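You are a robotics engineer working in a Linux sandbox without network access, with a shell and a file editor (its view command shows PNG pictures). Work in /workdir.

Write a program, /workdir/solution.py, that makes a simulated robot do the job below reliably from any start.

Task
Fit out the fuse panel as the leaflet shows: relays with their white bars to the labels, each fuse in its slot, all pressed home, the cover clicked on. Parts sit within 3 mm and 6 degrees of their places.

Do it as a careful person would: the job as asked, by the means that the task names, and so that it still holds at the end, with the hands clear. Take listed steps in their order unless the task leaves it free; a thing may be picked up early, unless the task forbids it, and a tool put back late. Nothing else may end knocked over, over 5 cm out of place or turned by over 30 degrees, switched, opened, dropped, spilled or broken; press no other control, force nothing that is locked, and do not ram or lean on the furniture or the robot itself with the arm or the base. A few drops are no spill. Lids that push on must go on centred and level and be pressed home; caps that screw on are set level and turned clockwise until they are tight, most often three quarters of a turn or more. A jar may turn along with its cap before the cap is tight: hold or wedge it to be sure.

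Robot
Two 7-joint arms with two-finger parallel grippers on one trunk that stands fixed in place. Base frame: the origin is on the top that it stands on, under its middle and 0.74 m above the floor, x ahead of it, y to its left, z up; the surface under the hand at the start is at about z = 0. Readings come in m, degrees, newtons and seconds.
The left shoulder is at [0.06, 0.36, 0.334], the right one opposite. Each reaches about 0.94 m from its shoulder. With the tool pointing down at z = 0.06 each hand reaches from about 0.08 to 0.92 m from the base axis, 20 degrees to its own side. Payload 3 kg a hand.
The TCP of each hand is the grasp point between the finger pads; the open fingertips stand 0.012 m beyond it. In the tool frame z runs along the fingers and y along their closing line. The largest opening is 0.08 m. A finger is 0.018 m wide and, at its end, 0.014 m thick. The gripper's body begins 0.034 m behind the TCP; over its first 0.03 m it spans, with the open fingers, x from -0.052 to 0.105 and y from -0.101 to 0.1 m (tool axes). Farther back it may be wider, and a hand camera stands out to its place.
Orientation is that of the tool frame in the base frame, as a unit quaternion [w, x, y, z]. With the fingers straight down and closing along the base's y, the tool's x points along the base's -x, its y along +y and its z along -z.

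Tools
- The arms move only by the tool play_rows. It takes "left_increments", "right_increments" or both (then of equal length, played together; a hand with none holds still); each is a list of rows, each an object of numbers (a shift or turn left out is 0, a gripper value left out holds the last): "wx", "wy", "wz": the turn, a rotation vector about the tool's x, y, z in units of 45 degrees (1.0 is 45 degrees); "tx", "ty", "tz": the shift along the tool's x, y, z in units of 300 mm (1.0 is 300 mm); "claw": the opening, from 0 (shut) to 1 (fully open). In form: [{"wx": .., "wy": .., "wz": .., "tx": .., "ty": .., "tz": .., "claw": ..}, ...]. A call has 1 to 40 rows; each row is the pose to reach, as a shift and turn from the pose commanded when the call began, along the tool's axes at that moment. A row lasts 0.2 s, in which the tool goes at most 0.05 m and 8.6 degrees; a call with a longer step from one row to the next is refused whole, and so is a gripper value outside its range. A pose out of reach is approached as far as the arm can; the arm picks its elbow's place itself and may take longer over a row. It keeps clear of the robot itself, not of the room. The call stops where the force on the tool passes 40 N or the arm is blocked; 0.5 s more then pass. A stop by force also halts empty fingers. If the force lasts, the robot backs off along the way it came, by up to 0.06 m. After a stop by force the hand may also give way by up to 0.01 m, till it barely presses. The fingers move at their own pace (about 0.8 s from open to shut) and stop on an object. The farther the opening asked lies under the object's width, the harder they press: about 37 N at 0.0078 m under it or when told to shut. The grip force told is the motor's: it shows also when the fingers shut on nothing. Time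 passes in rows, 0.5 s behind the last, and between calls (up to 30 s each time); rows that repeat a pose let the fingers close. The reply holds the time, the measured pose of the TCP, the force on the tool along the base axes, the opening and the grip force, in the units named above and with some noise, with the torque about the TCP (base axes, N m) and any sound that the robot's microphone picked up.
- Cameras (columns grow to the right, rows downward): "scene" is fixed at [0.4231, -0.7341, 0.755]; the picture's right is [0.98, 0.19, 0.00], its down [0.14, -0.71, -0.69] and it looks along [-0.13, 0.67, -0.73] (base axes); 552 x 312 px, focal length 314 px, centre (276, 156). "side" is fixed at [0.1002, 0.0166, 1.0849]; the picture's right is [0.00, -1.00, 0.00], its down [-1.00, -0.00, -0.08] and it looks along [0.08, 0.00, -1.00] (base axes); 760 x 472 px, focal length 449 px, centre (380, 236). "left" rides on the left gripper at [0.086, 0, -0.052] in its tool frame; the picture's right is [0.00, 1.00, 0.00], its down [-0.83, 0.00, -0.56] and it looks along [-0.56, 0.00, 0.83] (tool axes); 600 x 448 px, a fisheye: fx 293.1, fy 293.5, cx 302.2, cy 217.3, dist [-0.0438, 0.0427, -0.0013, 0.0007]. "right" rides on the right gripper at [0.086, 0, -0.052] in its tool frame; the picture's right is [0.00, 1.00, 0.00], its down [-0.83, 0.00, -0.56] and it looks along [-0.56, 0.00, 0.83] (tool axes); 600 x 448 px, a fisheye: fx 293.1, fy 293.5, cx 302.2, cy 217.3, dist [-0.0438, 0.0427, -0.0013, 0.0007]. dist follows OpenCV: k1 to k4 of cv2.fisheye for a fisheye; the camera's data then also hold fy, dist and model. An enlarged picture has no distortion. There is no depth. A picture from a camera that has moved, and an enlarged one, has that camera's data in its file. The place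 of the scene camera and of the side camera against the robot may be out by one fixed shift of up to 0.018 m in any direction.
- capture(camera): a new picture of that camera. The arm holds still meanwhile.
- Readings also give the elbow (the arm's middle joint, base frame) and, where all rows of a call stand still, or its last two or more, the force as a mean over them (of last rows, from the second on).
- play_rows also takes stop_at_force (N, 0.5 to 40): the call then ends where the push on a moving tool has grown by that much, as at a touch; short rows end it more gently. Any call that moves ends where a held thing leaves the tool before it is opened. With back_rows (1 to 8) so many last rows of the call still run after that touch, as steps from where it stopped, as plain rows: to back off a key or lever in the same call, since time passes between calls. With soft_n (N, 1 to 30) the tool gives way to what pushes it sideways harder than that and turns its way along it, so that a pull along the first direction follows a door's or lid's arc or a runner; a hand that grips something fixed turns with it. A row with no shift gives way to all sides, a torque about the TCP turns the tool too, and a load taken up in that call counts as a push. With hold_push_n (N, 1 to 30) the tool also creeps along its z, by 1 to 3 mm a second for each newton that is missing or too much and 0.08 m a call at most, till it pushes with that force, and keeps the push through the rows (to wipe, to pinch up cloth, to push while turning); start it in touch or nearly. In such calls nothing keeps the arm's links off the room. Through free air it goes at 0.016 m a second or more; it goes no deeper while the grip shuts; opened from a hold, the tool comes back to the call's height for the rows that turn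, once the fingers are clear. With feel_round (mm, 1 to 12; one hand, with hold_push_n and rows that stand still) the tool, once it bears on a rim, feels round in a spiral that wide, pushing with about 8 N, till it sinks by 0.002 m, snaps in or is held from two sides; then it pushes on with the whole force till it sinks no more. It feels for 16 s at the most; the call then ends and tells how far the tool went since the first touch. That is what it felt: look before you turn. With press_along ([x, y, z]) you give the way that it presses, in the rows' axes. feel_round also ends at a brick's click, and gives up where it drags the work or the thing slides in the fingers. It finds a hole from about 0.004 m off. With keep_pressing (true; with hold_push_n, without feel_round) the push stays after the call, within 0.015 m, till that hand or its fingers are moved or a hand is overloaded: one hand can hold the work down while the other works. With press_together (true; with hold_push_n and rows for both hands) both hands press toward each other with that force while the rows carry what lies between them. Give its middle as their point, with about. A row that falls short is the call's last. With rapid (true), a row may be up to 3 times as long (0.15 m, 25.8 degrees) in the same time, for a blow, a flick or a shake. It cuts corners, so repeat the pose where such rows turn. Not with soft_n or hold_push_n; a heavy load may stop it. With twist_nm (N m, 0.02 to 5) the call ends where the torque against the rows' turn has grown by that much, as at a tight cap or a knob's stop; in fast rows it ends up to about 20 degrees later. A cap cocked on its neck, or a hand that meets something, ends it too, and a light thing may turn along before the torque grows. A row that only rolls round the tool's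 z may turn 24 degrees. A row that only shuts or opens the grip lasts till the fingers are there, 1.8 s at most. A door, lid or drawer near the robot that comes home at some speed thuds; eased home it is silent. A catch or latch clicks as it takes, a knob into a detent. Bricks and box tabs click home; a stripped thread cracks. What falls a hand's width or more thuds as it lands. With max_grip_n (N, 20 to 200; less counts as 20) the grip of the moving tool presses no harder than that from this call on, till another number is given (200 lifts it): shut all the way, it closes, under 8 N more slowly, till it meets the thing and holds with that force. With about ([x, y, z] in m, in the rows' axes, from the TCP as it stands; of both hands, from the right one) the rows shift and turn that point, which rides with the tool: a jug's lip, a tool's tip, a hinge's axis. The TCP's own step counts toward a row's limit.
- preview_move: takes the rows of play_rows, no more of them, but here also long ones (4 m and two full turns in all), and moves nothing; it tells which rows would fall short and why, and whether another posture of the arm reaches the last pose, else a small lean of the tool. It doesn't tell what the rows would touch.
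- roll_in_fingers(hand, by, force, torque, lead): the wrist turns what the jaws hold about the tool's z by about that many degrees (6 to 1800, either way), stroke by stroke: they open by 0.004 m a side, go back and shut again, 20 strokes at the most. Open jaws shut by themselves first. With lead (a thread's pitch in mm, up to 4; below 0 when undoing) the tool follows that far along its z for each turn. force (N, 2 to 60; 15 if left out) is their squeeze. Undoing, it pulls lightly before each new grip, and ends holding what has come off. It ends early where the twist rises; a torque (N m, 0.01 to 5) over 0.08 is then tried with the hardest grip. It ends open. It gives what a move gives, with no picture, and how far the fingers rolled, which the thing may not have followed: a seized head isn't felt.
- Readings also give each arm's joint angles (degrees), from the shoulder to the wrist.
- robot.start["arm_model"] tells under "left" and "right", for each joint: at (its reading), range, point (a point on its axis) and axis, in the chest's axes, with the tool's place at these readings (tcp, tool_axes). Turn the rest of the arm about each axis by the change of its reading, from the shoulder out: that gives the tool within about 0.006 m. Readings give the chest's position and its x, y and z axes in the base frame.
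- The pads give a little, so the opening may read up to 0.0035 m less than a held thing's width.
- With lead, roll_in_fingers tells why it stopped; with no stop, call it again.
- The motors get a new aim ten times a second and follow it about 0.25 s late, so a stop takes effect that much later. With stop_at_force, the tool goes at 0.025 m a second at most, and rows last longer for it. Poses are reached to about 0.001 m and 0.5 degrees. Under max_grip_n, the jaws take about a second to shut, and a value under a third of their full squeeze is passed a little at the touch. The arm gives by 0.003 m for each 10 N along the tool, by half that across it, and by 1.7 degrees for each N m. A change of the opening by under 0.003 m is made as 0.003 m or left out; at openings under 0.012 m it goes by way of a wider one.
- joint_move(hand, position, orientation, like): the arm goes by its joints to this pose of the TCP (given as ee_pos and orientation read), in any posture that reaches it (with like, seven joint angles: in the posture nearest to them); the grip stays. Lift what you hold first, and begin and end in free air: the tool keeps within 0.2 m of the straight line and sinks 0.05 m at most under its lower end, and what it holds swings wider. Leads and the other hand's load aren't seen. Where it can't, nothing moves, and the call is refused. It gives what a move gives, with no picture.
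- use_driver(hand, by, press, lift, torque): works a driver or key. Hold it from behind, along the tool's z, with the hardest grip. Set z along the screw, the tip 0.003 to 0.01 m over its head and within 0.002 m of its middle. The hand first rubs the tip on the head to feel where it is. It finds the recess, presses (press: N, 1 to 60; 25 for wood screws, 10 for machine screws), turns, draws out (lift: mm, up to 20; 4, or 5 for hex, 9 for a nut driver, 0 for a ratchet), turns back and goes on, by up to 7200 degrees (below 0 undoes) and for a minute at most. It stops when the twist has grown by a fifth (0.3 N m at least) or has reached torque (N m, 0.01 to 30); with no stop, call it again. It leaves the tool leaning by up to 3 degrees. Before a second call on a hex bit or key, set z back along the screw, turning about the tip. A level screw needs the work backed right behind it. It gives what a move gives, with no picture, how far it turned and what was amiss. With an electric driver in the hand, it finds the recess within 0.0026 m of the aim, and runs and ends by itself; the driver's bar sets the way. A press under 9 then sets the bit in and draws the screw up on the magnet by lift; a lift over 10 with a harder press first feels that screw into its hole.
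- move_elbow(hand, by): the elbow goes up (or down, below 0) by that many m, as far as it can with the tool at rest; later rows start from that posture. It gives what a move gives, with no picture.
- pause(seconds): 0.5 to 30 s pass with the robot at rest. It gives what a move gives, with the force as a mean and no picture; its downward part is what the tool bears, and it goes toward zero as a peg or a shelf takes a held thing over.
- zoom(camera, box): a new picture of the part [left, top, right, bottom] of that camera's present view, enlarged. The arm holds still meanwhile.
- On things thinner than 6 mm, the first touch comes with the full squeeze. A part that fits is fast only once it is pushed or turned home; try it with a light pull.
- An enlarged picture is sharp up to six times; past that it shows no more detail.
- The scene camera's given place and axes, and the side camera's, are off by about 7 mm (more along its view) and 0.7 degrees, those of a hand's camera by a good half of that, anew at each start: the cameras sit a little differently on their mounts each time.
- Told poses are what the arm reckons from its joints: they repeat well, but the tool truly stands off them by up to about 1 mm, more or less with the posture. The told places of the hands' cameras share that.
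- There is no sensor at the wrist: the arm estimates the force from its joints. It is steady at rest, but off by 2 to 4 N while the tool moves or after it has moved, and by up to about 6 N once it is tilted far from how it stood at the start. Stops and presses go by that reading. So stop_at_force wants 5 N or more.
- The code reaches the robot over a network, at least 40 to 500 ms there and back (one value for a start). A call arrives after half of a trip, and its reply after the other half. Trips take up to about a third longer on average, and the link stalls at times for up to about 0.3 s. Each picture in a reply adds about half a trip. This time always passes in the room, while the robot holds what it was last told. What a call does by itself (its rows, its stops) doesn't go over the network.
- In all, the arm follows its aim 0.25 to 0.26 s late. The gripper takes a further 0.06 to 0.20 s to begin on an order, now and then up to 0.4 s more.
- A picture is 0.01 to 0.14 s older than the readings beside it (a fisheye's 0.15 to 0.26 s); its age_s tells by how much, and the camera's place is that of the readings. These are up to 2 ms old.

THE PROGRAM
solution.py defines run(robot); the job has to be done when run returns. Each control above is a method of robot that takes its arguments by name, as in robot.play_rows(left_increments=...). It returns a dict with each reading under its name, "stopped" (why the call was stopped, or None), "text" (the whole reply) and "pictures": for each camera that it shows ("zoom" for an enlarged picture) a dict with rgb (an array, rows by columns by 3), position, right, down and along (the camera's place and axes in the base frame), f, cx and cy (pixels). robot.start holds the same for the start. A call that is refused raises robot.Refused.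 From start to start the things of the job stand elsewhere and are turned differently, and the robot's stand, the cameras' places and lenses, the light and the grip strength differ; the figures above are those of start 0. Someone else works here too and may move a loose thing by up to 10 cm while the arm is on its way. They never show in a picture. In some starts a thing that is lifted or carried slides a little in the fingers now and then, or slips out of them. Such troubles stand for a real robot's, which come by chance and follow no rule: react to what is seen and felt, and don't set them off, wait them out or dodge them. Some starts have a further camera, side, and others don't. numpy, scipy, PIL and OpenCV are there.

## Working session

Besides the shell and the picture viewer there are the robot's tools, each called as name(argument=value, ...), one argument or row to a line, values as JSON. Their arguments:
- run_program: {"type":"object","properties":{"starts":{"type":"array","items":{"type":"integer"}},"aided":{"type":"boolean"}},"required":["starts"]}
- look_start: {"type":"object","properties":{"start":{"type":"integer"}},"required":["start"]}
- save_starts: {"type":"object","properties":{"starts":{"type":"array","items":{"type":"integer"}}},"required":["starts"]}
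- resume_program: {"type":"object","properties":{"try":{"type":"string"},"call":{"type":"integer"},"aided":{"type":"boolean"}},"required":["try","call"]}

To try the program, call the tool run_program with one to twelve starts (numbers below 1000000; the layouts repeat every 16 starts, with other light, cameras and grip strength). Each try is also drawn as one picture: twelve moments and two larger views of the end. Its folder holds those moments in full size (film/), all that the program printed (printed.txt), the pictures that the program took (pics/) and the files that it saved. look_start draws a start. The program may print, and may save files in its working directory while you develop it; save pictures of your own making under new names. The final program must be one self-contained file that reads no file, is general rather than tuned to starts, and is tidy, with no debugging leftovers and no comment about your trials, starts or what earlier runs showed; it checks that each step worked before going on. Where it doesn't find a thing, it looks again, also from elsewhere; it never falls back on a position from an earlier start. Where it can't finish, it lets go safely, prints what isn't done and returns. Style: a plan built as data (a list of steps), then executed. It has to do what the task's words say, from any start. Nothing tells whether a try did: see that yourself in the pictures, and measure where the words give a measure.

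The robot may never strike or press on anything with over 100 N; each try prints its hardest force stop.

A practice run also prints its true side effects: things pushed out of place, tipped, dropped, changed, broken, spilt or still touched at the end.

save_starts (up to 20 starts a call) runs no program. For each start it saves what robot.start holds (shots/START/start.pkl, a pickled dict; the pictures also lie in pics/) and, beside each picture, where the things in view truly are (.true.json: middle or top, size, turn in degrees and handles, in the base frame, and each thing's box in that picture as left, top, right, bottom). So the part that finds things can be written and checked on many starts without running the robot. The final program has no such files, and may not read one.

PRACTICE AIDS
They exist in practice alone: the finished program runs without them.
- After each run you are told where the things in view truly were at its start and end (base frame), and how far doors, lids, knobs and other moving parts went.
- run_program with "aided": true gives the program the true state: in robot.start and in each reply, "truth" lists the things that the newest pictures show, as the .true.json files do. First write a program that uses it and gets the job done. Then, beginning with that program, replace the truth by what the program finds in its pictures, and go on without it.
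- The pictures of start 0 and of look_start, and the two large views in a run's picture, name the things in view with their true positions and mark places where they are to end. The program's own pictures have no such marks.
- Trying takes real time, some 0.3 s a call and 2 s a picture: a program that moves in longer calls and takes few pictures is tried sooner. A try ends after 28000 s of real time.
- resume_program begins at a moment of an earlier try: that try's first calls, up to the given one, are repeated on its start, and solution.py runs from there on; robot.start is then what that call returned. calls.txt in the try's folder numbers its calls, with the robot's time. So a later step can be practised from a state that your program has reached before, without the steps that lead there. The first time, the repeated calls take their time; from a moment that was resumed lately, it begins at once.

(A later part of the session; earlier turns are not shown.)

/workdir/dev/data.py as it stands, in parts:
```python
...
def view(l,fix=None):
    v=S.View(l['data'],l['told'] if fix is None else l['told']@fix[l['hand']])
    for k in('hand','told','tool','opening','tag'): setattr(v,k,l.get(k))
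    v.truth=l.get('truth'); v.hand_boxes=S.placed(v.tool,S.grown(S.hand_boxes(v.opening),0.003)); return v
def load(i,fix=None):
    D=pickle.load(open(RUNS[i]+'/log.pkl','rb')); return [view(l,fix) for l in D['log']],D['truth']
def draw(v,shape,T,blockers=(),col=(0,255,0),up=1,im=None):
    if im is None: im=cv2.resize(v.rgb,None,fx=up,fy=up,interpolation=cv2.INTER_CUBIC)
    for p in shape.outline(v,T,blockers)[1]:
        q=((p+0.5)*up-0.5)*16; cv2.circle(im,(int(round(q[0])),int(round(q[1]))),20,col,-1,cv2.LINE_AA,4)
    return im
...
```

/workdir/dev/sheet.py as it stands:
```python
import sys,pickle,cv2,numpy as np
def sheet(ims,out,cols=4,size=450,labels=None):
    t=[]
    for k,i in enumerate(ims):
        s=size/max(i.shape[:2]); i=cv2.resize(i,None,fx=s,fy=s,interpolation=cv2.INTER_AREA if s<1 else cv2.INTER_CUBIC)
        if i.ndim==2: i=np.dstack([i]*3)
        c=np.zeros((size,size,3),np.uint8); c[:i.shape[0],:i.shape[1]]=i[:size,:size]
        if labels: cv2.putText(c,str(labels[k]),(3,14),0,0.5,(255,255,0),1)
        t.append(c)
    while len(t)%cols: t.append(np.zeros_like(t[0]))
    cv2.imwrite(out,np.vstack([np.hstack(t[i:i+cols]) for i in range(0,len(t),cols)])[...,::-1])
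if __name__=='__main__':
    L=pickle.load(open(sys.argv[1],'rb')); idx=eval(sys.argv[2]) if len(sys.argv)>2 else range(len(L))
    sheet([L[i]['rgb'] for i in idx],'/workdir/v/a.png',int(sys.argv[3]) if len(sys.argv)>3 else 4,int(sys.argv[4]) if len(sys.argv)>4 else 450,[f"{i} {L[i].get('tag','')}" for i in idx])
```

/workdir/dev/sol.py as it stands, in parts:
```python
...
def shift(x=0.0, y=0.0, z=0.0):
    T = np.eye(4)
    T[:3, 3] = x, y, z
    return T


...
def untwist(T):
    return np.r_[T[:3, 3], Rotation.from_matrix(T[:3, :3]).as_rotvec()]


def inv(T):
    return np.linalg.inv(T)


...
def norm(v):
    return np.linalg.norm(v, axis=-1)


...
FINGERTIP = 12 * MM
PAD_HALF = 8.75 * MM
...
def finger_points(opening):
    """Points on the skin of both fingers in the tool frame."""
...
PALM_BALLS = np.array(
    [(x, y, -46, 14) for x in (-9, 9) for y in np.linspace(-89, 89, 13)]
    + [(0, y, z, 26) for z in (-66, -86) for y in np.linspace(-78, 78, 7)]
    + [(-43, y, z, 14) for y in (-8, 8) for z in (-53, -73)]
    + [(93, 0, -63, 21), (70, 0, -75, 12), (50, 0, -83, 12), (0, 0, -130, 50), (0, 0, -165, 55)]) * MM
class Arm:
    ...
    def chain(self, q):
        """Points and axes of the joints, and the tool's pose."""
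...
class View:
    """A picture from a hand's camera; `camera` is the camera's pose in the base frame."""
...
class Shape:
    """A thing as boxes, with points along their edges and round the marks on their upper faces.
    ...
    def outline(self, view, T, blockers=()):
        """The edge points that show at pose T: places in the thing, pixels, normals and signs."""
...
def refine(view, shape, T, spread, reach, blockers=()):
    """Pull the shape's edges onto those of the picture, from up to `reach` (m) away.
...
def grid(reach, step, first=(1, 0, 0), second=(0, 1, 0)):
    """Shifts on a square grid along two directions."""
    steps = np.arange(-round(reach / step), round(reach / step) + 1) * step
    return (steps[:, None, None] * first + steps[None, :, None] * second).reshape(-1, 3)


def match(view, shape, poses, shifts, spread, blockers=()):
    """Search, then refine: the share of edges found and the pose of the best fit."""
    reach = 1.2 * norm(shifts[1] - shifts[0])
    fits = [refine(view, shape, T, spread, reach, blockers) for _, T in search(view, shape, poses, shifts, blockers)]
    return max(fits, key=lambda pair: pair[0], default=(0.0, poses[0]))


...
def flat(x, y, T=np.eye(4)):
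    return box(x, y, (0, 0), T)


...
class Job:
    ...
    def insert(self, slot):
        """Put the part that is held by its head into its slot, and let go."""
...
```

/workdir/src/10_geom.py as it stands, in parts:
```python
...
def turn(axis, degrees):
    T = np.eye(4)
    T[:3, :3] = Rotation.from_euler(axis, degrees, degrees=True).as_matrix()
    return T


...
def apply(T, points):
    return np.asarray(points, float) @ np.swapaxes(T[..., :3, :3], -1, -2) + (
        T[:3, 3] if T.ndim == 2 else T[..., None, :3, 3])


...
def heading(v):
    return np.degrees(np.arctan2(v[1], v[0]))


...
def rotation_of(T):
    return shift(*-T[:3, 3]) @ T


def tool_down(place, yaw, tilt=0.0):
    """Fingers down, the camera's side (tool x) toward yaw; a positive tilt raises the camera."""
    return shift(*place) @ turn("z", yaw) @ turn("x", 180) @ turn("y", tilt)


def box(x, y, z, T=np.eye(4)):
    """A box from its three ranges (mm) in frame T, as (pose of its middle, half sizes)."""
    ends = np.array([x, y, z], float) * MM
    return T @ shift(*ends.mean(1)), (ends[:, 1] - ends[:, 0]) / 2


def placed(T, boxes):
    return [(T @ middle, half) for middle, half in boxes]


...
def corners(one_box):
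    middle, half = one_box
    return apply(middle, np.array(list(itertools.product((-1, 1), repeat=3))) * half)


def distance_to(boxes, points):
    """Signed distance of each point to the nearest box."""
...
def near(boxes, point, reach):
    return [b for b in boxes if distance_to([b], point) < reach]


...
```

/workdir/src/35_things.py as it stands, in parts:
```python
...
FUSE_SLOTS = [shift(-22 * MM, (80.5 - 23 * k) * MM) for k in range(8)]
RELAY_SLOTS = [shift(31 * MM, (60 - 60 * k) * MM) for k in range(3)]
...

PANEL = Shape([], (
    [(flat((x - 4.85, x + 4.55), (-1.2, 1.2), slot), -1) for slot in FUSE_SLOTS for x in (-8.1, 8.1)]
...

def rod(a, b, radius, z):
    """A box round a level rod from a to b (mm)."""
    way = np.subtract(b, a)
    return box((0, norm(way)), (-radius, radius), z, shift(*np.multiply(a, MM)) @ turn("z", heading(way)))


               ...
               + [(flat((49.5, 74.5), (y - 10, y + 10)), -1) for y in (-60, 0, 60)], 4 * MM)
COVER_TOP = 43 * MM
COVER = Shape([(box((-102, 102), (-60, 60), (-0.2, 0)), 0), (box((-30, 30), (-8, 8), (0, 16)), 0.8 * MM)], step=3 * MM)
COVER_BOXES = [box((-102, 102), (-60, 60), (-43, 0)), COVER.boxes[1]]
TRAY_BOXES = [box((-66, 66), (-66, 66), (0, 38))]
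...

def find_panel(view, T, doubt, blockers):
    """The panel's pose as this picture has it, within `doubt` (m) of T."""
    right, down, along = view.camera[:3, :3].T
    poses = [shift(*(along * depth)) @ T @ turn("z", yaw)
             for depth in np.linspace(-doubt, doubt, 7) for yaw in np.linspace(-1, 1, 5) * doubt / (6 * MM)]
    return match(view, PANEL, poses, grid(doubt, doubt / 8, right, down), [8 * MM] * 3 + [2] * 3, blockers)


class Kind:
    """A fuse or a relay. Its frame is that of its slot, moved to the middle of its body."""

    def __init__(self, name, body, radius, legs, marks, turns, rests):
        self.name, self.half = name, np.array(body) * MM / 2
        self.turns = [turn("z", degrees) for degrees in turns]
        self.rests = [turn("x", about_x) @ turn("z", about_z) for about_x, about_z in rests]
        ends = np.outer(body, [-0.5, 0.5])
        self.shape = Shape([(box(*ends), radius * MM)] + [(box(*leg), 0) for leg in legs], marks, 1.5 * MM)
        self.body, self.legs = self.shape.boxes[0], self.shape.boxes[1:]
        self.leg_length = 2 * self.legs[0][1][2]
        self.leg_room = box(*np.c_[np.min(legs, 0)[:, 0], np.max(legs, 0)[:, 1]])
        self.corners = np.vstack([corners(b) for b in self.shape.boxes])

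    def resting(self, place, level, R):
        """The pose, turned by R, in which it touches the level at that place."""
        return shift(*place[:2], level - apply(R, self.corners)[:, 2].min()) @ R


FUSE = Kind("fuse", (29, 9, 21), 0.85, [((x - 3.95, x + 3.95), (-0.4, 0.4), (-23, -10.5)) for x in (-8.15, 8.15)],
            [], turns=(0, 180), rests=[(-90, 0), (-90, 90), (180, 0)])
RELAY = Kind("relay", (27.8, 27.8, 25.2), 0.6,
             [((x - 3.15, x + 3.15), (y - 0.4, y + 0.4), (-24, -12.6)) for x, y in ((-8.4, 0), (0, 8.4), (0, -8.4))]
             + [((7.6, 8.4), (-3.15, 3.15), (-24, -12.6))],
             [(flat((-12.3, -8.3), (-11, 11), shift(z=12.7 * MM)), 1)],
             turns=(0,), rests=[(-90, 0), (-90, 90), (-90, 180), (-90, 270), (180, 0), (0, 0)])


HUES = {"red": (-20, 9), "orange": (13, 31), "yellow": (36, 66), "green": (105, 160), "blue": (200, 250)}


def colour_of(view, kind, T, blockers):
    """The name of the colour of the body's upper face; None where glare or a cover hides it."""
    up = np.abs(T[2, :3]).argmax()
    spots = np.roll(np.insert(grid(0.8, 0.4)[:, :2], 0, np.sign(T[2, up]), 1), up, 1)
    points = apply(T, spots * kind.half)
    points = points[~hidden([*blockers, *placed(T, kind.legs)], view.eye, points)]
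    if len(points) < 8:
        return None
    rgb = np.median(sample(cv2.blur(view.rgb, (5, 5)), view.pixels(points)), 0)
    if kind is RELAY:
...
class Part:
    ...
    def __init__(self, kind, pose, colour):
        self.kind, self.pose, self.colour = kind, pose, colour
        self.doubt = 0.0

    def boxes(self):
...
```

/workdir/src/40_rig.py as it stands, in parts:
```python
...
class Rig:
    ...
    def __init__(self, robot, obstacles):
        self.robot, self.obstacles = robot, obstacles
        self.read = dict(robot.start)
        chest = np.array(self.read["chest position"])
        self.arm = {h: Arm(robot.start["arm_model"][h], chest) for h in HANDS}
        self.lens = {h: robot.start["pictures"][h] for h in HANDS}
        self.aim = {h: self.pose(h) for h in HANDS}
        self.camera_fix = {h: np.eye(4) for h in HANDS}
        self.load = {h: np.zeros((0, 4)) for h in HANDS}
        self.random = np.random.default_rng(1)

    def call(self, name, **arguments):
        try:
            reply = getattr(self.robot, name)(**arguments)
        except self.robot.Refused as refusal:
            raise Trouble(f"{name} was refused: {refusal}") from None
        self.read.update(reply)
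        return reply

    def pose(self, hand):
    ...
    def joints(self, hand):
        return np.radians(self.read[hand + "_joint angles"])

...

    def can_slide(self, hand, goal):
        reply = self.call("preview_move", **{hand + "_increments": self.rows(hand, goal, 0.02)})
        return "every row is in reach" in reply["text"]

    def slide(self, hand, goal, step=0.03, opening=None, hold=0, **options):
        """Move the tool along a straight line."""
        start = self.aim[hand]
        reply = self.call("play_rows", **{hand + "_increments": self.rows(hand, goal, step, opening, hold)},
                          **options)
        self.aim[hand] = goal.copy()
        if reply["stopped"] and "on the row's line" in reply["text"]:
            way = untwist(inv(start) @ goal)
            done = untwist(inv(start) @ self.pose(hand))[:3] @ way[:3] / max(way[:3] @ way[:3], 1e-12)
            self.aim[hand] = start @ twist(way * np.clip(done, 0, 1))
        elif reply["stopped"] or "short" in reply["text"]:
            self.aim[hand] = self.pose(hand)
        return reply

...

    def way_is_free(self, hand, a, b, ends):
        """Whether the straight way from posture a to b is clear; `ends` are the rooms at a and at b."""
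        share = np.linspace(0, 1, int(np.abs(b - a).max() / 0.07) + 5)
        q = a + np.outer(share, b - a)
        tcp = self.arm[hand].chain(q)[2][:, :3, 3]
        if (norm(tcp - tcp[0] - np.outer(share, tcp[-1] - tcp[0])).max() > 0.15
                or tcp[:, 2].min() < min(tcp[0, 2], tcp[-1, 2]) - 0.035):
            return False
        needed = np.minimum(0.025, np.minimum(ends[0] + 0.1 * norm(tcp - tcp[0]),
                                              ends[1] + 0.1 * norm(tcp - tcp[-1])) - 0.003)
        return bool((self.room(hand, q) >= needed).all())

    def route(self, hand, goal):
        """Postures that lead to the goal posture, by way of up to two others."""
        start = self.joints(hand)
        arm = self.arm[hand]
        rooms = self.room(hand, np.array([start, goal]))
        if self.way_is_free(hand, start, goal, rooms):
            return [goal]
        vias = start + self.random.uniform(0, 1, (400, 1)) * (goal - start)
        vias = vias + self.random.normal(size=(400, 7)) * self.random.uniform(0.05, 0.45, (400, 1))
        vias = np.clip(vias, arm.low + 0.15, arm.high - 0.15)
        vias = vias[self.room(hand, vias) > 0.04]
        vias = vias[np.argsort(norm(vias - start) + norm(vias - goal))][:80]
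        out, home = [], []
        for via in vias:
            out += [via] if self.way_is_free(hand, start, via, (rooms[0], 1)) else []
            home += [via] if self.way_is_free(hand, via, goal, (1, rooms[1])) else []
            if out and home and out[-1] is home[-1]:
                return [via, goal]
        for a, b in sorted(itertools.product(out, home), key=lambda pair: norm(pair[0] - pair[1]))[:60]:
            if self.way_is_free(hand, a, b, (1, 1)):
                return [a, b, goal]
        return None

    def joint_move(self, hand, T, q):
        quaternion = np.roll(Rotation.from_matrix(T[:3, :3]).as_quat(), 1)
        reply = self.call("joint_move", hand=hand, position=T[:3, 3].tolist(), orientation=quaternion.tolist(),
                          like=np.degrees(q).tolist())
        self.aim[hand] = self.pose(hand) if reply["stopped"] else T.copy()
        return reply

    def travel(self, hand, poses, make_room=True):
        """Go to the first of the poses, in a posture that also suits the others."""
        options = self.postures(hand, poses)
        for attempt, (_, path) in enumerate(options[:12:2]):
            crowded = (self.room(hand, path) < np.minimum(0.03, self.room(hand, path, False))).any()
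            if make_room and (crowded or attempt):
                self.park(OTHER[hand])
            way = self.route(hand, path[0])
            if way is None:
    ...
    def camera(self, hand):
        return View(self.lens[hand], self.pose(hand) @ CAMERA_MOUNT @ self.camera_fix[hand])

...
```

View /workdir/v/a.png

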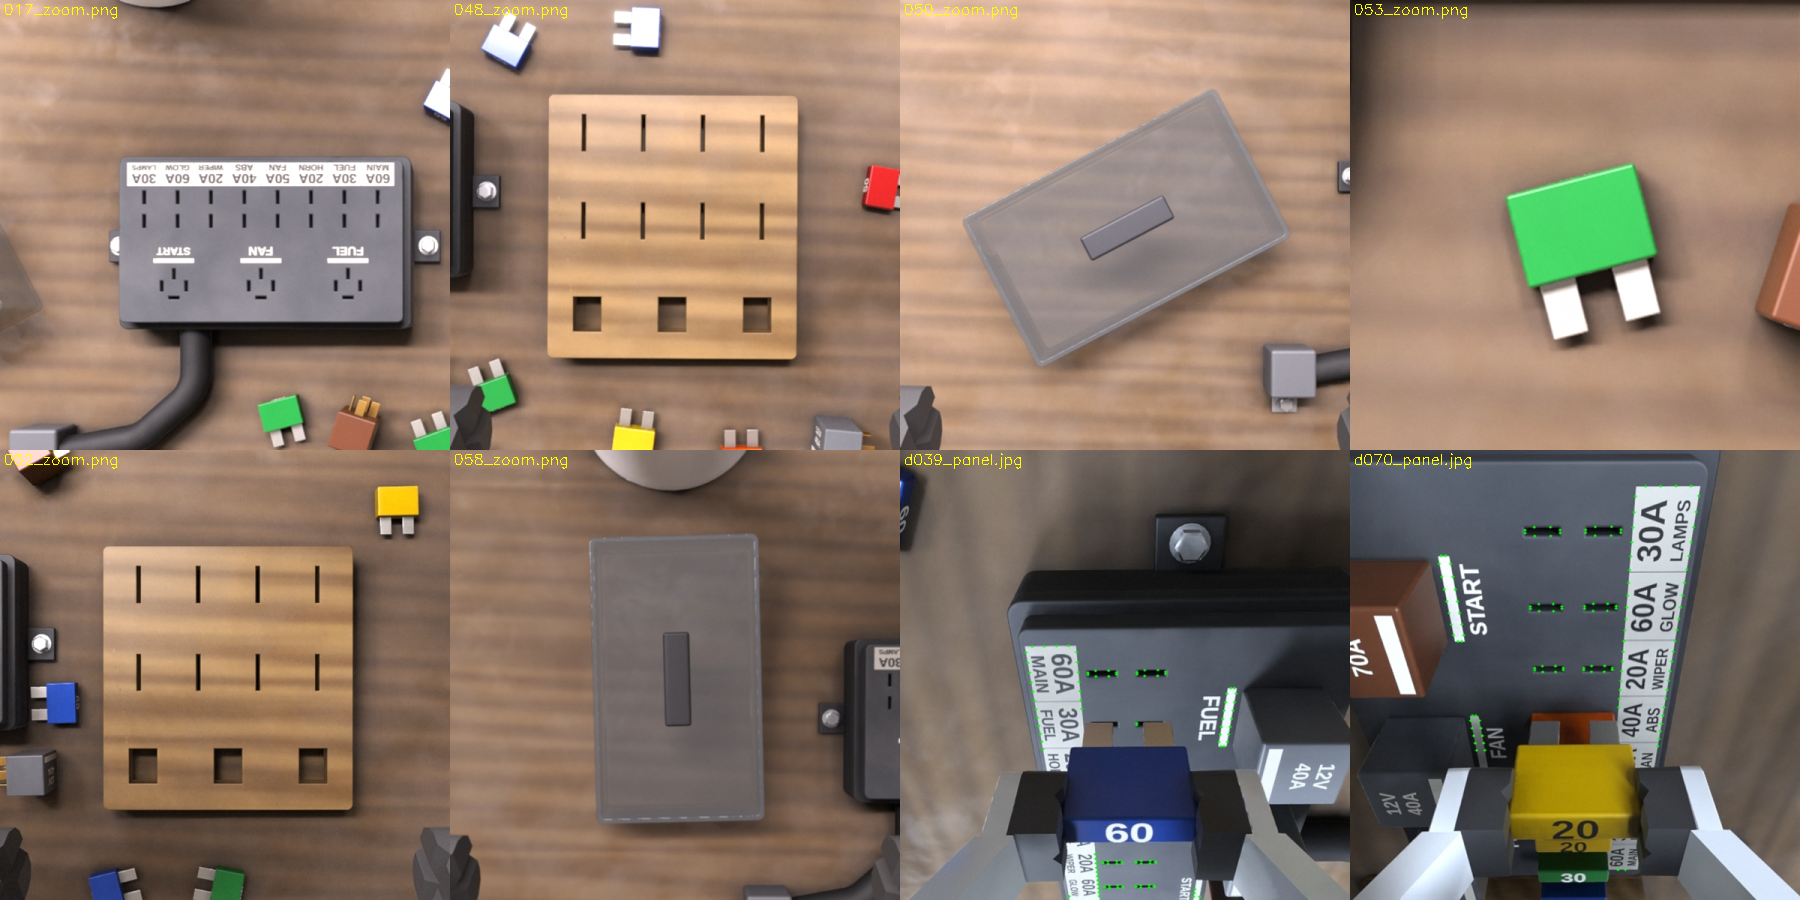

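```bash
cd /workdir && cat > dev/logs.py <<'E'
import sys,cv2,glob,pickle,json,numpy as np; sys.path.insert(0,'/workdir/dev')
import sol as S
from sheet import sheet
from data import draw, edge_offsets
MM=0.001
def log(run): return pickle.load(open(glob.glob('/workdir/runs/%s*/log.pkl'%run)[0],'rb'))
def lview(l):
    v=S.View({**l['data'],'rgb':cv2.imdecode(l['png'],1)},l['camera']); v.tool=l['tool']; v.hand=l['hand']; v.hand_boxes=l['hand_boxes']; return v
def f6(T): return np.round(S.untwist(T)*np.repeat([1000,57.3],3),2)
E
python3 - <<'E'
import sys; sys.path.insert(0,'dev')
from logs import *
ims=[]
for run in ('012_start3','012_start5'):
  L=log(run)
  for k,l in enumerate(L):
    if l['tag']!='panel': continue
    v=lview(l); P=l['pose']
    for K,slots in ((S.RELAY,S.RELAY_SLOTS),(S.FUSE,S.FUSE_SLOTS)):
      for j,s in enumerate(slots):
        T=P@s@S.shift(z=K.half[2]+0.001)
        bl=[b for b in l['blockers'] if S.norm(b[0][:3,3]-T[:3,3])>0.006]
        if len(bl)==len(l['blockers']): continue
        sh=S.Shape([(K.body,0.0007)],[(S.flat((-12.3,-8.3),(-11,11),S.shift(z=12.7*MM)),1)] if K is S.RELAY else [],1*MM)
        n=len(sh.outline(v,T,bl)[0])
        if n<90: continue
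        share,F=S.refine(v,sh,T,[.3*MM,.3*MM,2*MM,.3,.3,1],2.5*MM,bl)
        print(run,k,K.name,j,n,round(share,2),f6(S.inv(P@s@S.shift(z=K.half[2]))@F))
        if len(ims)<6 and K is S.RELAY: ims.append(draw(v,sh,F,bl))
sheet(ims,'v/a.png',3,600)
E
```

```text
012_start3 27 relay 0 127 0.86 [ 0.07  0.15  0.95 -0.02  0.01  0.08]
012_start3 32 relay 1 126 0.91 [ 0.16 -0.22  1.03  0.03  0.04  0.03]
012_start3 34 relay 1 123 0.88 [ 0.19 -0.19  1.08  0.02  0.04  0.04]
012_start3 39 relay 0 171 0.9 [-0.22  0.    1.14 -0.05 -0.04  0.4 ]
012_start3 44 relay 0 227 0.83 [-0.01 -0.04  1.47  0.09  0.04  0.72]
012_start3 44 relay 1 118 0.7 [ 0.07 -0.09  1.16  0.03  0.06  0.05]
012_start3 49 relay 0 182 0.83 [-0.2   0.11  1.03  0.04  0.01  0.21]
012_start3 49 relay 1 200 0.7 [ 0.02 -0.13  1.16  0.    0.13  0.46]
012_start3 51 relay 0 180 0.8 [-0.2   0.12  1.05  0.06  0.01  0.21]
012_start3 51 relay 1 200 0.77 [ 0.   -0.15  1.19 -0.01  0.1   0.81]
012_start3 56 relay 0 91 0.78 [-0.05  0.01  1.21 -0.03 -0.02  0.09]
012_start3 56 relay 1 224 0.68 [ 0.02 -0.14  1.08 -0.02  0.14  0.66]
012_start3 58 relay 1 224 0.68 [ 0.03 -0.13  1.07 -0.02  0.13  0.62]
012_start3 60 relay 1 224 0.64 [ 0.04 -0.12  1.06 -0.02  0.14  0.6 ]
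012_start3 65 relay 1 208 0.67 [ 0.03 -0.08  1.17  0.01  0.1   0.36]
012_start3 65 relay 2 177 0.76 [-0.18  0.19  2.43 -0.04  0.02  0.19]
012_start3 70 relay 1 138 0.68 [ 0.1  -0.11  1.13  0.02  0.    0.06]
012_start3 70 relay 2 210 0.76 [-0.17  0.08  2.42 -0.05  0.02  0.39]
012_start5 28 relay 0 132 0.88 [ 0.07 -0.06  1.04  0.01  0.02 -0.03]
012_start5 35 relay 1 132 0.89 [-0.06 -0.29  1.59  0.03  0.    0.12]
012_start5 66 relay 0 217 0.8 [-0.21 -0.14  1.17  0.05  0.03  0.47]
012_start5 71 relay 0 242 0.64 [ 0.06 -0.09  1.01 -0.01  0.12  0.28]
012_start5 71 relay 1 131 0.72 [ 0.   -0.09  0.71  0.02  0.12 -0.07]
012_start5 76 relay 0 198 0.83 [-0.22  0.03  0.95  0.02 -0.   -0.39]
012_start5 76 relay 1 204 0.69 [-0.14 -0.1   0.99 -0.03  0.12 -0.12]
012_start5 83 relay 0 93 0.84 [-0.08  0.05  0.66  0.03 -0.01 -0.21]
012_start5 83 relay 1 227 0.63 [-0.07 -0.04  1.02 -0.    0.11  0.11]
012_start5 642 relay 1 224 0.72 [-0.11 -0.04  1.14 -0.01  0.09 -0.02]
012_start5 642 relay 2 191 0.57 [ 0.11 -0.02  1.86  0.01  0.   -0.89]
012_start5 642 fuse 0 90 0.85 [ 0.1  -0.03  0.25  0.03  0.02  0.  ]
```

View /workdir/v/a.png

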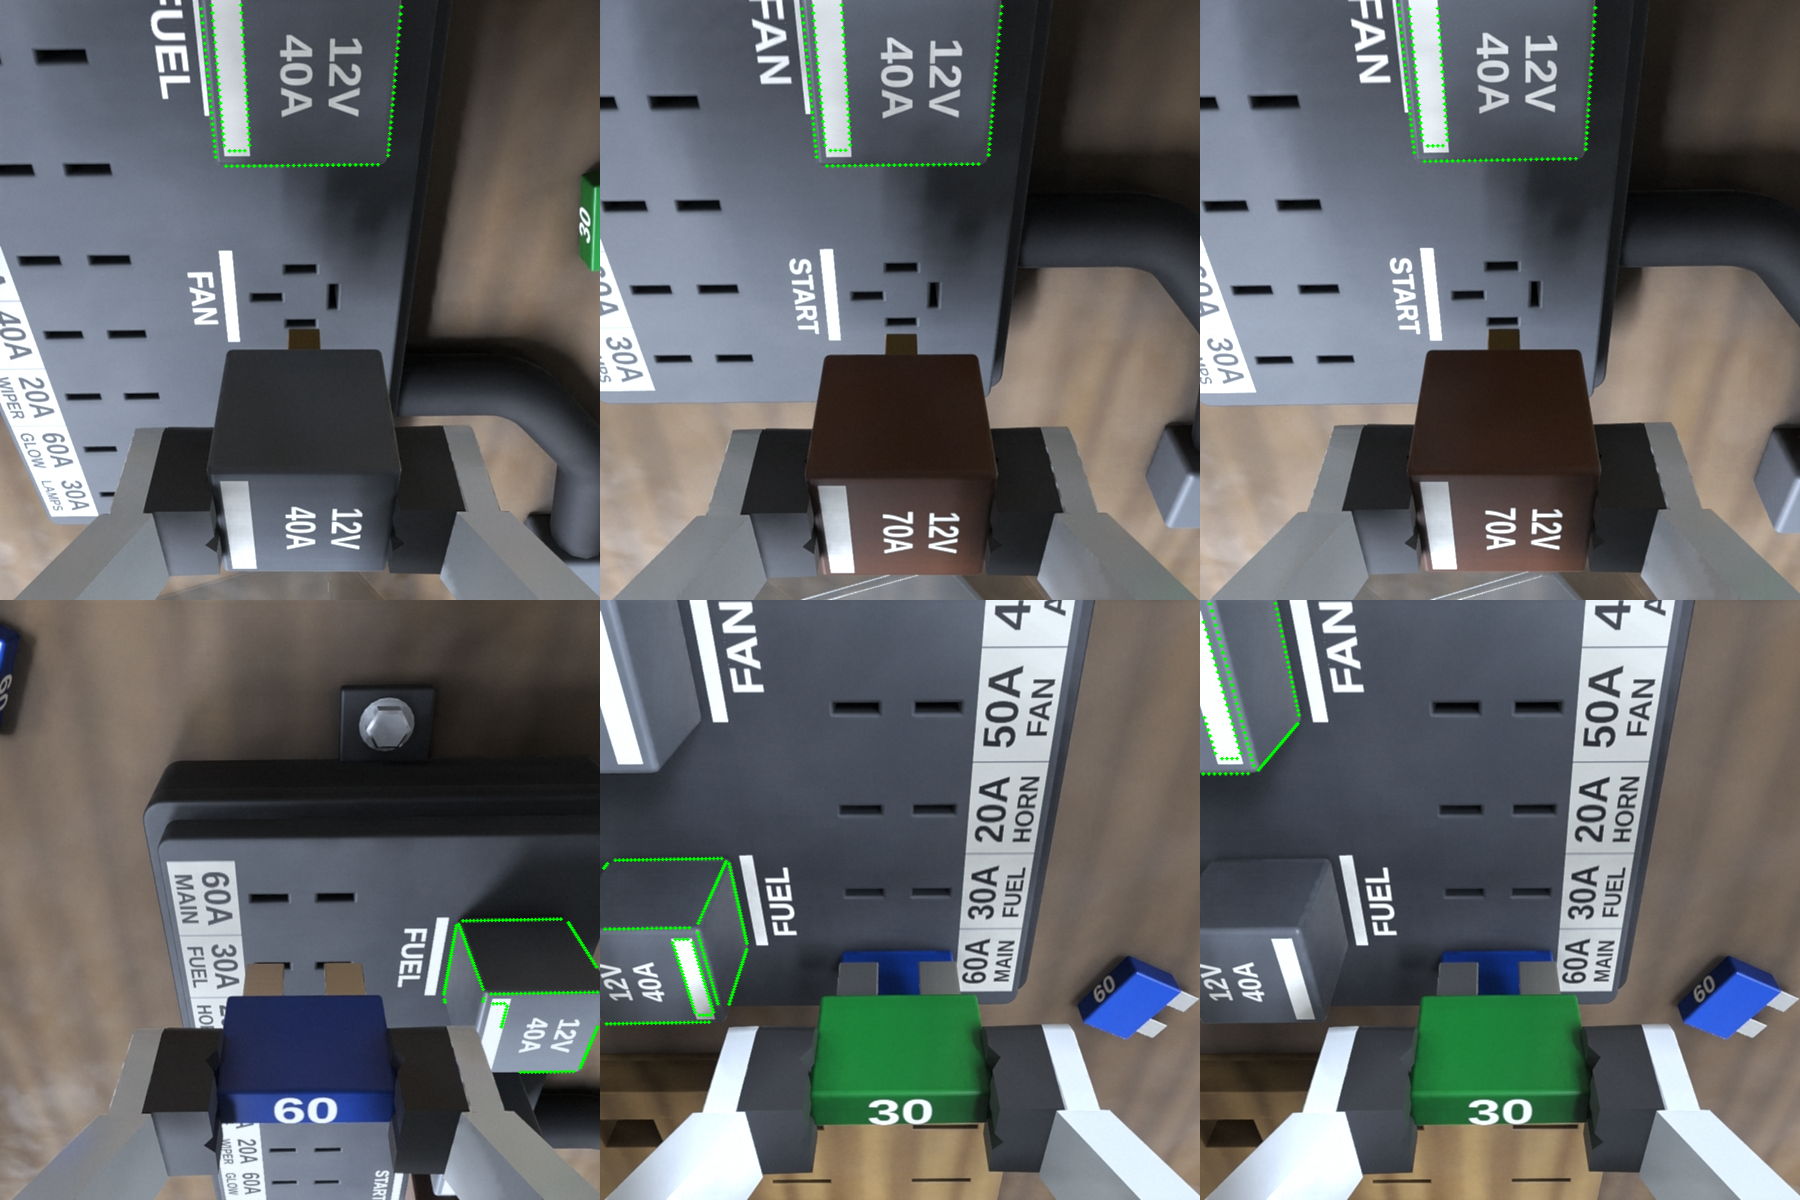

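```bash
cd /workdir && ls shots; cat dev/layouts.py; python3 - <<'E'
import pickle,glob
s=pickle.load(open(sorted(glob.glob('/workdir/shots/*/start.pkl'))[0],'rb'))
print([k for k in s]); print(s['text'][:1500] if 'text' in s else '')
E
sed -n 100,135p runs/012_start3/calls.txt | tr '\n' ';'; tail -8 runs/012_start3/calls.txt
```

```text
0
1
10
11
12
13
14
15
2
3
4
5
6
7
8
9
import json,glob,numpy as np
def layout(i):
    T={}
    for f in sorted(glob.glob(f'/workdir/shots/{i}/pics/*.true.json')):
        for t in json.load(open(f))['things']:
            T.setdefault(t['name'],{})[tuple(t['centre'])]=t
    parts=[t for n,d in T.items() if n.endswith(('fuse','relay')) for t in d.values()]
    one=lambda n:list(T[n].values())[0] if n in T else None
    H=one('wooden fuse holder'); H=np.array(H['centre'][:2]) if H else np.array({2:[0.335,0.08],7:[0.335,0.08]}[i%16])
    return dict(parts=parts,holder=H,panel=H+[-0.025,-0.249],cover=one('clear fuse panel cover'),leaf=one('fuse panel leaflet'))
def rect(c,yaw,a,b,n=12):
    u=np.array([np.cos(np.radians(yaw)),np.sin(np.radians(yaw))]); v=np.array([-u[1],u[0]]); t=np.linspace(-1,1,n)[:,None]
    return np.array(c[:2])+np.vstack([s*a/2*u+t*b/2*v for s in(-1,1)]+[s*b/2*v+t*a/2*u for s in(-1,1)])
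def sd(P,c,yaw,a,b):
    u=np.array([np.cos(np.radians(yaw)),np.sin(np.radians(yaw))]); v=np.array([-u[1],u[0]]); D=P-np.array(c[:2])
    q=np.abs(np.c_[D@u,D@v])-[a/2,b/2]; return (np.linalg.norm(np.maximum(q,0),axis=1)+np.minimum(q.max(1),0)).min()
if __name__=='__main__':
    import cv2
    im=np.full((1000,1100,3),255,np.uint8); px=lambda P:(np.c_[550-P[:,1]*1200,500-P[:,0]*1200]).astype(np.int32)
    for i in range(16):
        L=layout(i); out=[]
        for t in L['parts']:
            P=rect(t['centre'],t['yaw'],t['size'][2],t['size'][1])
            d={'panel':sd(P,L['panel'],0,0.12,0.204),'tab':sd(P,L['panel'],0,0.024,0.25),'holder':sd(P,L['holder'],0,0.186,0.176),'cable':min(sd(P,L['panel']+[0.09,-0.055],0,0.07,0.02),sd(P,L['panel']+[0.135,-0.11],0,0.035,0.13)),
               'leaf':sd(P,L['leaf']['centre'],L['leaf']['yaw'],0.42,0.193),'cover':sd(P,L['cover']['centre'],L['cover']['yaw'],0.204,0.12),'post':np.linalg.norm(P,axis=1).min()-0.05,
               'part':min(sd(P,o['centre'],o['yaw'],o['size'][2],o['size'][1]) for o in L['parts'] if o is not t)}
            s=' '.join(f'{k}{v*1000:.0f}' for k,v in d.items() if v<(0.05 if k in('leaf','post') else 0.018))
            if s: out.append(f"{t['name']}@{t['yaw']:.0f}:{s}")
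            cv2.polylines(im,[px(cv2.convexHull((P-L['holder']).astype(np.float32))[:,0])],True,(0,0,255) if 'fuse' in t['name'] else (255,0,0))
        cv2.polylines(im,[px(cv2.convexHull((rect(L['cover']['centre'],L['cover']['yaw'],0.204,0.12)-L['holder']).astype(np.float32))[:,0]+[0,0.2])],True,(200,200,200))
        print(i,len(L['parts']),'; '.join(out))
    for c,a,b in(([0,0],0.186,0.176),([-0.025,-0.249],0.12,0.204)): cv2.polylines(im,[px(cv2.convexHull(rect(c,0,a,b).astype(np.float32))[:,0])],True,(0,0,0))
    cv2.imwrite('/workdir/v/a.png',im[130:930])
['stopped', 'text', 't', 'left_ee_pos', 'left_orientation', 'left_ft_force', 'left_moment', 'left_opening', 'left_grip_force', 'left_joint angles', 'left_elbow', 'right_ee_pos', 'right_orientation', 'right_ft_force', 'right_moment', 'right_opening', 'right_grip_force', 'right_joint angles', 'right_elbow', 'chest position', 'chest axes', 'pictures', 'arm_model']
t: 0.0
left_ee_pos: [0.5571, 0.2881, 0.3287]
left_orientation: [0.0, 0.0, 1.0, 0.0]
left_ft_force: [0.0, 0.0, 0.0]
left_moment: [0.0, 0.0, 0.0]
left_opening: 0.0801
left_grip_force: 0.2
left_joint angles: [5.1, -7.4, 3.0, 127.6, 0.5, 59.8, 7.9]
left_elbow: [0.1009, 0.3519, 0.6582]
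right_ee_pos: [0.5535, -0.1687, 0.304]
right_orientation: [0.002, 0.0, 1.0, 0.001]
right_ft_force: [0.0, 0.0, 0.0]
right_moment: [0.0, 0.0, 0.0]
right_opening: 0.0801
right_grip_force: 0.1
right_joint angles: [15.4, -1.5, 5.8, 124.7, 0.2, 56.6, 21.0]
right_elbow: [0.1288, -0.3329, 0.6521]
chest position: [-0.0, 0.0001, 0.3342]
chest axes: [[1.0, -0.0002, 0.0], [0.0002, 1.0, 0.0], [0.0, 0.0, 1.0]]
100 191.1 s play_rows;101 194.9 s joint_move;102 196.9 s play_rows;103 197.0 s zoom;104 198.5 s play_rows;105 202.1 s joint_move;106 203.5 s play_rows;107 203.6 s zoom;108 206.7 s play_rows;109 207.7 s play_rows;110 209.0 s play_rows;111 210.7 s play_rows;112 213.1 s joint_move;113 215.5 s joint_move;114 217.2 s joint_move;115 219.7 s joint_move;116 221.1 s play_rows;117 221.2 s zoom;118 221.6 s zoom;119 223.8 s play_rows;120 225.0 s play_rows;121 226.8 s play_rows;122 228.0 s play_rows;123 228.1 s zoom;124 228.5 s zoom;125 230.7 s play_rows;126 231.9 s play_rows;127 233.5 s play_rows;128 236.1 s play_rows;129 237.3 s play_rows;130 238.8 s play_rows;131 240.3 s play_rows;132 241.3 s play_rows;133 243.6 s joint_move;134 246.2 s joint_move;135 249.3 s joint_move;434 754.7 s joint_move
435 756.4 s joint_move
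436 757.8 s play_rows
437 757.9 s zoom
438 759.2 s play_rows
439 762.6 s play_rows
440 763.6 s play_rows
441 765.7 s play_rows
```

```bash
cd /workdir && python3 - <<'E'
import re
def sub(f,a,b,n=1):
    s=open(f).read(); assert a in s,(f,a); open(f,'w').write(s.replace(a,b) if n==0 else s.replace(a,b,n))

# ---- things
s=open('src/35_things.py').read()
a=s.index('PANEL = Shape('); b=s.index('def rod(')
s=s[:a]+'''LABELS = ([(flat((-19.1, -15.9), (-14.1, 14.1), slot @ shift(z=0.5 * MM)), 1) for slot in RELAY_SLOTS]
          + [(flat((-54, -38), (-92, 92), shift(z=0.6 * MM)), 1)])
PANEL = Shape([], (
    [(flat((x - 4.85, x + 4.55), (-1.2, 1.2), slot), -1) for slot in FUSE_SLOTS for x in (-8.1, 8.1)]
    + [(flat((x - 4, x + 3.7), (y - 1.2, y + 1.2), slot), -1) for slot in RELAY_SLOTS
       for x, y in ((-8.4, 0), (0, 8.4), (0, -8.4))]
    + [(flat((6.7, 9.05), (-3.85, 3.85), slot), -1) for slot in RELAY_SLOTS] + LABELS), 4 * MM)


'''+s[b:]
a=s.index('def find_panel('); b=s.index('HUES =')
s=s[:a]+'''class Kind:
    """A fuse or a relay. Its frame is that of its slot, moved to the middle of its body."""

    def __init__(self, name, body, radius, legs, marks, gap, turns, rests):
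        self.name, self.half = name, np.array(body) * MM / 2
        self.seat = shift(z=self.half[2] + gap * MM)
        self.turns = [turn("z", degrees) for degrees in turns]
        self.rests = [turn("x", about_x) @ turn("z", about_z) for about_x, about_z in rests]
        self.body, self.radius, self.marks = box(*np.outer(body, [-0.5, 0.5])), radius * MM, marks
        self.legs = [box(*leg) for leg in legs]
        self.shape = Shape([(self.body, self.radius)] + [(leg, 0) for leg in self.legs], marks, 1.5 * MM)
        self.leg_room = box(*np.c_[np.min(legs, 0)[:, 0], np.max(legs, 0)[:, 1]])
        self.corners = np.vstack([corners(b) for b in self.shape.boxes])
        self.tips = np.array([0, 0, self.corners[:, 2].min()])
        self.travel = -apply(self.seat, self.tips)[2]

    def resting(self, place, level, R):
        """The pose, turned by R, in which it touches the level at that place."""
        return shift(*place[:2], level - apply(R, self.corners)[:, 2].min()) @ R

    def uprightness(self, T):
        """By how many degrees it is from lying on a side that it can be passed on from."""
        up = np.abs(T[2, :3])
        return np.degrees(np.arccos(min(1, up[1] if self is FUSE else up[:2].max())))


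FUSE = Kind("fuse", (29, 9, 21), 0.85, [((x - 3.95, x + 3.95), (-0.4, 0.4), (-23, -10.5)) for x in (-8.15, 8.15)],
            marks=[], gap=0.3, turns=(0, 180), rests=[(-90, 0), (-90, 90), (180, 0)])
RELAY = Kind("relay", (27.8, 27.8, 25.2), 0.6,
             [((x - 3.15, x + 3.15), (y - 0.4, y + 0.4), (-24, -12.6)) for x, y in ((-8.4, 0), (0, 8.4), (0, -8.4))]
             + [((7.6, 8.4), (-3.15, 3.15), (-24, -12.6))],
             marks=[(flat((-12.3, -8.3), (-11.9, 11.9), shift(z=12.7 * MM)), 1)], gap=1.1, turns=(0,),
             rests=[(-90, 0), (-90, 90), (-90, 180), (-90, 270), (180, 0), (0, 0)])

RELAY_COLOURS = ("grey", "grey", "brown")
FUSE_COLOURS = ("blue", "green", "yellow", "red", "orange", "yellow", "blue", "green")
FITTINGS = ([(RELAY, colour, slot) for colour, slot in zip(RELAY_COLOURS, RELAY_SLOTS)]
            + [(FUSE, colour, slot) for colour, slot in zip(FUSE_COLOURS, FUSE_SLOTS)])
FULL_PANEL = Shape([(placed(slot @ kind.seat, [kind.body])[0], kind.radius) for kind, _, slot in FITTINGS],
                   LABELS + [(placed(slot @ kind.seat, [mark])[0], sign)
                             for kind, _, slot in FITTINGS for mark, sign in kind.marks], 3 * MM)


def find_panel(view, shape, T, doubt, blockers):
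    """The share of edges found and the panel's pose as this picture has it, within `doubt` (m) of T."""
    right, down, along = view.camera[:3, :3].T
    poses = [shift(*(along * depth)) @ T @ turn("z", yaw)
             for depth in np.linspace(-doubt, doubt, 7) for yaw in np.linspace(-1, 1, 5) * doubt / (6 * MM)]
    return match(view, shape, poses, grid(doubt, doubt / 8, right, down), [8 * MM] * 3 + [2] * 3, blockers)


'''+s[b:]
s=s.replace('''        self.doubt = 0.0
''','''        self.setbacks = Counter()

    def __str__(self):
        return f"the {self.colour} {self.kind.name}"
''')
s=s.replace("COVER_TOP = 43 * MM\n","COVER_TOP = 43 * MM\nCOVER_SEAT = shift(z=COVER_TOP - 8 * MM)\n")
open('src/35_things.py','w').write(s)

sub('src/10_geom.py','''def tool_down(''','''def spun(T, degrees, axis="z"):
    """The pose turned about an axis of the outer frame through its own origin."""
    return shift(*T[:3, 3]) @ turn(axis, degrees) @ rotation_of(T)


def levelled(T, z):
    return shift(*T[:2, 3], z) @ turn("z", heading(T[:3, 0]))


def tool_down(''')
E
cat > src/45_grasp.py <<'E'
# ---------------------------------------------------------------- ways to take a part

Grasp = namedtuple("Grasp", "cost tool opening width")
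PASSING_OFFSET = 10.25 * MM
FLOOR_GAP = 1.5 * MM
LAYING_TILTS = range(-45, 46, 3)


def clearance(tools, opening, boxes, floor):
    """How far the hand keeps from the boxes at each of the tool's poses; the fingers may come near the floor."""
    place = tools[0, :3, 3]
    higher = [b for b in near(boxes, place, 0.09) if corners(b)[:, 2].max() > floor + FLOOR_GAP]
    fingers = distance_to(higher, apply(tools, finger_points(opening))).min(1)
    middles = apply(tools, PALM_BALLS[:, :3])
    palm = (np.minimum(distance_to(near(boxes, place, 0.25), middles), middles[..., 2]) - PALM_BALLS[:, 3]).min(1)
    return np.minimum(fingers, palm - 2 * MM)


def laying_tilts(kind, held):
    """Tilts of the tool as (how upright the held part is then, tilt), the flattest first."""
    return sorted((round(kind.uprightness(tool_down((0, 0, 0), 0, tilt) @ held)), tilt) for tilt in LAYING_TILTS)


def grasps(part, boxes, to_pass):
    """Grasps on a resting part that keep clear of the boxes, the best first.

    To be passed on, a part is taken across its width near the legs, with the camera on their side.
    """
    T, kind = part.pose, part.kind
    if to_pass and kind.uprightness(T) > 10:
        return []
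    points = apply(T, kind.corners)
    floor, top = points[:, 2].min(), apply(T, corners(kind.body))[:, 2].max()
    heights = {max(floor + FLOOR_GAP, top - depth * MM) for depth in ((17,) if to_pass else (17, 8))}
    tilts = (0, -10) if to_pass else (0, 12, -12, 25, -25, 38, -38)
    found = []
    for (closing, along), side in itertools.product(itertools.permutations({0, 1, 2} - {np.abs(T[2, :3]).argmax()}),
                                                    (1, -1)):
        if to_pass and (along != 2 or side > 0):
            continue
        offsets = [PASSING_OFFSET] if to_pass else np.array([0, -6, 6, -11, 11] if along == 2 else [0, -3, 3]) * MM
        yaw = heading(side * T[:3, along])
        awkward = {tilt: abs(tilt) / 40 + laying_tilts(kind, inv(tool_down((0, 0, 0), yaw, tilt)) @ T)[0][0] / 12
                   for tilt in tilts}
        ways = list(itertools.product(tilts, offsets, heights))
        effort = np.array([awkward[tilt] + (not to_pass) * abs(offset) / 0.02 + (height - min(heights)) / 0.03
                           for tilt, offset, height in ways]) + 0.5 * (closing == 2)
        for skew in (0,) if to_pass else (0, 15, -15, 30, -30):
            frame = shift(*T[:2, 3]) @ turn("z", yaw + skew)
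            across = apply(inv(frame), points)[:, 1]
            width, middle = np.ptp(across), (across.max() + across.min()) / 2
            tools = np.array([frame @ tool_down((offset, middle, height + FINGERTIP * np.cos(np.radians(tilt))
                                                 + PAD_HALF * np.sin(np.radians(abs(tilt)))), 0, tilt)
                              for tilt, offset, height in ways])
            for gaps in np.array([(5, 5), (3, 3), (1.5, 5), (5, 1.5), (1.5, 1.5)]) * MM:
                moved = tools @ shift(y=(gaps[0] - gaps[1]) / 2)
                room = clearance(moved, width + gaps.sum(), boxes, floor)
                costs = (effort + abs(skew) / 15 + 3 * np.exp(-np.maximum(room, 0) / (1.5 * MM))
                         + 2 * np.exp(-gaps / MM).sum())
                found += [Grasp(costs[k], moved[k], width + gaps.sum(), width) for k in np.flatnonzero(room > 0.8 * MM)]
    return sorted(found, key=lambda grasp: grasp.cost)


def head_grasp(held, depth=13 * MM):
    """The receiver's tool in the frame of a part that the other hand holds at pose `held`."""
    return tool_down((0, 0, depth), 90 * round(heading(held[2, :2]) / 90))


E
python3 - <<'E'
s=open('/workdir/src/40_rig.py').read()
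a=s.index('    def way_is_free('); b=s.index('    def joint_move(')
s=s[:a]+'''    def route(self, hand, goal):
        """Postures that lead to the goal posture: a tree grows from either end until they meet."""
        arm, ends = self.arm[hand], np.array([self.joints(hand), goal])
        rooms, places = self.room(hand, ends), arm.chain(ends)[2][:, :3, 3]

        def free(a, b):
            share = np.linspace(0, 1, int(np.abs(b - a).max() / 0.07) + 4)
            q = a + np.outer(share, b - a)
            tcp = arm.chain(q)[2][:, :3, 3]
            if (norm(tcp - tcp[0] - np.outer(share, tcp[-1] - tcp[0])).max() > 0.15
                    or tcp[:, 2].min() < min(tcp[0, 2], tcp[-1, 2]) - 0.035):
                return False
            needed = np.minimum(0.025, (rooms + 0.1 * norm(tcp[:, None] - places)).min(1)) - 0.003
            return (self.room(hand, q) >= needed).all()

        def shortened(path):
            if len(path) < 2:
                return []
            k = next(k for k in range(len(path) - 1, 0, -1) if k == 1 or free(path[0], path[k]))
            return [path[k]] + shortened(path[k:])

        if free(*ends):
            return [goal]
        trees = [[ends[0]]], [[ends[1]]]
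        for k in range(700):
            target = self.random.normal(ends[0] + self.random.uniform() * (ends[1] - ends[0]), 0.15 + k / 700)
            branch = min(trees[k % 2], key=lambda path: norm(path[-1] - target))
            way = np.clip(target, arm.low + 0.12, arm.high - 0.12) - branch[-1]
            q = branch[-1] + way * min(1, self.random.uniform(0.2, 1.6) / norm(way))
            if free(branch[-1], q):
                trees[k % 2].append(branch + [q])
                other = min(trees[1 - k % 2], key=lambda path: norm(path[-1] - q))
                if free(q, other[-1]):
                    path = branch + [q] + other[::-1]
                    return shortened(path[::-1] if k % 2 else path)
        return None

'''+s[b:]
a=s.index('    def can_slide('); b=s.index('    def slide(')
s=s[:a]+s[b:]
s=s.replace('''        self.read.update(reply)
''','''        self.read.update(reply)
        self.snaps += any(sound in reply["text"] for sound in ("snap", "click"))
''').replace('''        self.random = np''','''        self.snaps = 0
        self.random = np''')
open('/workdir/src/40_rig.py','w').write(s)
E
grep -n "slide\|def " src/40_rig.py | head -50
```

```text
6:    def __init__(self, robot, obstacles):
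18:    def call(self, name, **arguments):
27:    def pose(self, hand):
32:    def joints(self, hand):
35:    def opening(self, hand):
38:    def force(self, hand):
41:    def rows(self, hand, goal, step, opening=None, hold=0):
50:    def slide(self, hand, goal, step=0.03, opening=None, hold=0, **options):
64:    def grip(self, hand, opening):
65:        self.slide(hand, self.aim[hand], opening=opening)
68:    def balls(self, hand, q):
77:    def room(self, hand, q, with_other=True):
86:    def postures(self, hand, poses):
113:    def effort(self, hand, poses):
120:    def route(self, hand, goal):
125:        def free(a, b):
135:        def shortened(path):
157:    def joint_move(self, hand, T, q):
164:    def travel(self, hand, poses, make_room=True):
183:    def park(self, hand):
188:    def hand_boxes(self):
191:    def camera(self, hand):
194:    def look(self, hand, target=None, radius=None):
212:def looking_at(target, yaw, tilt, distance):
```

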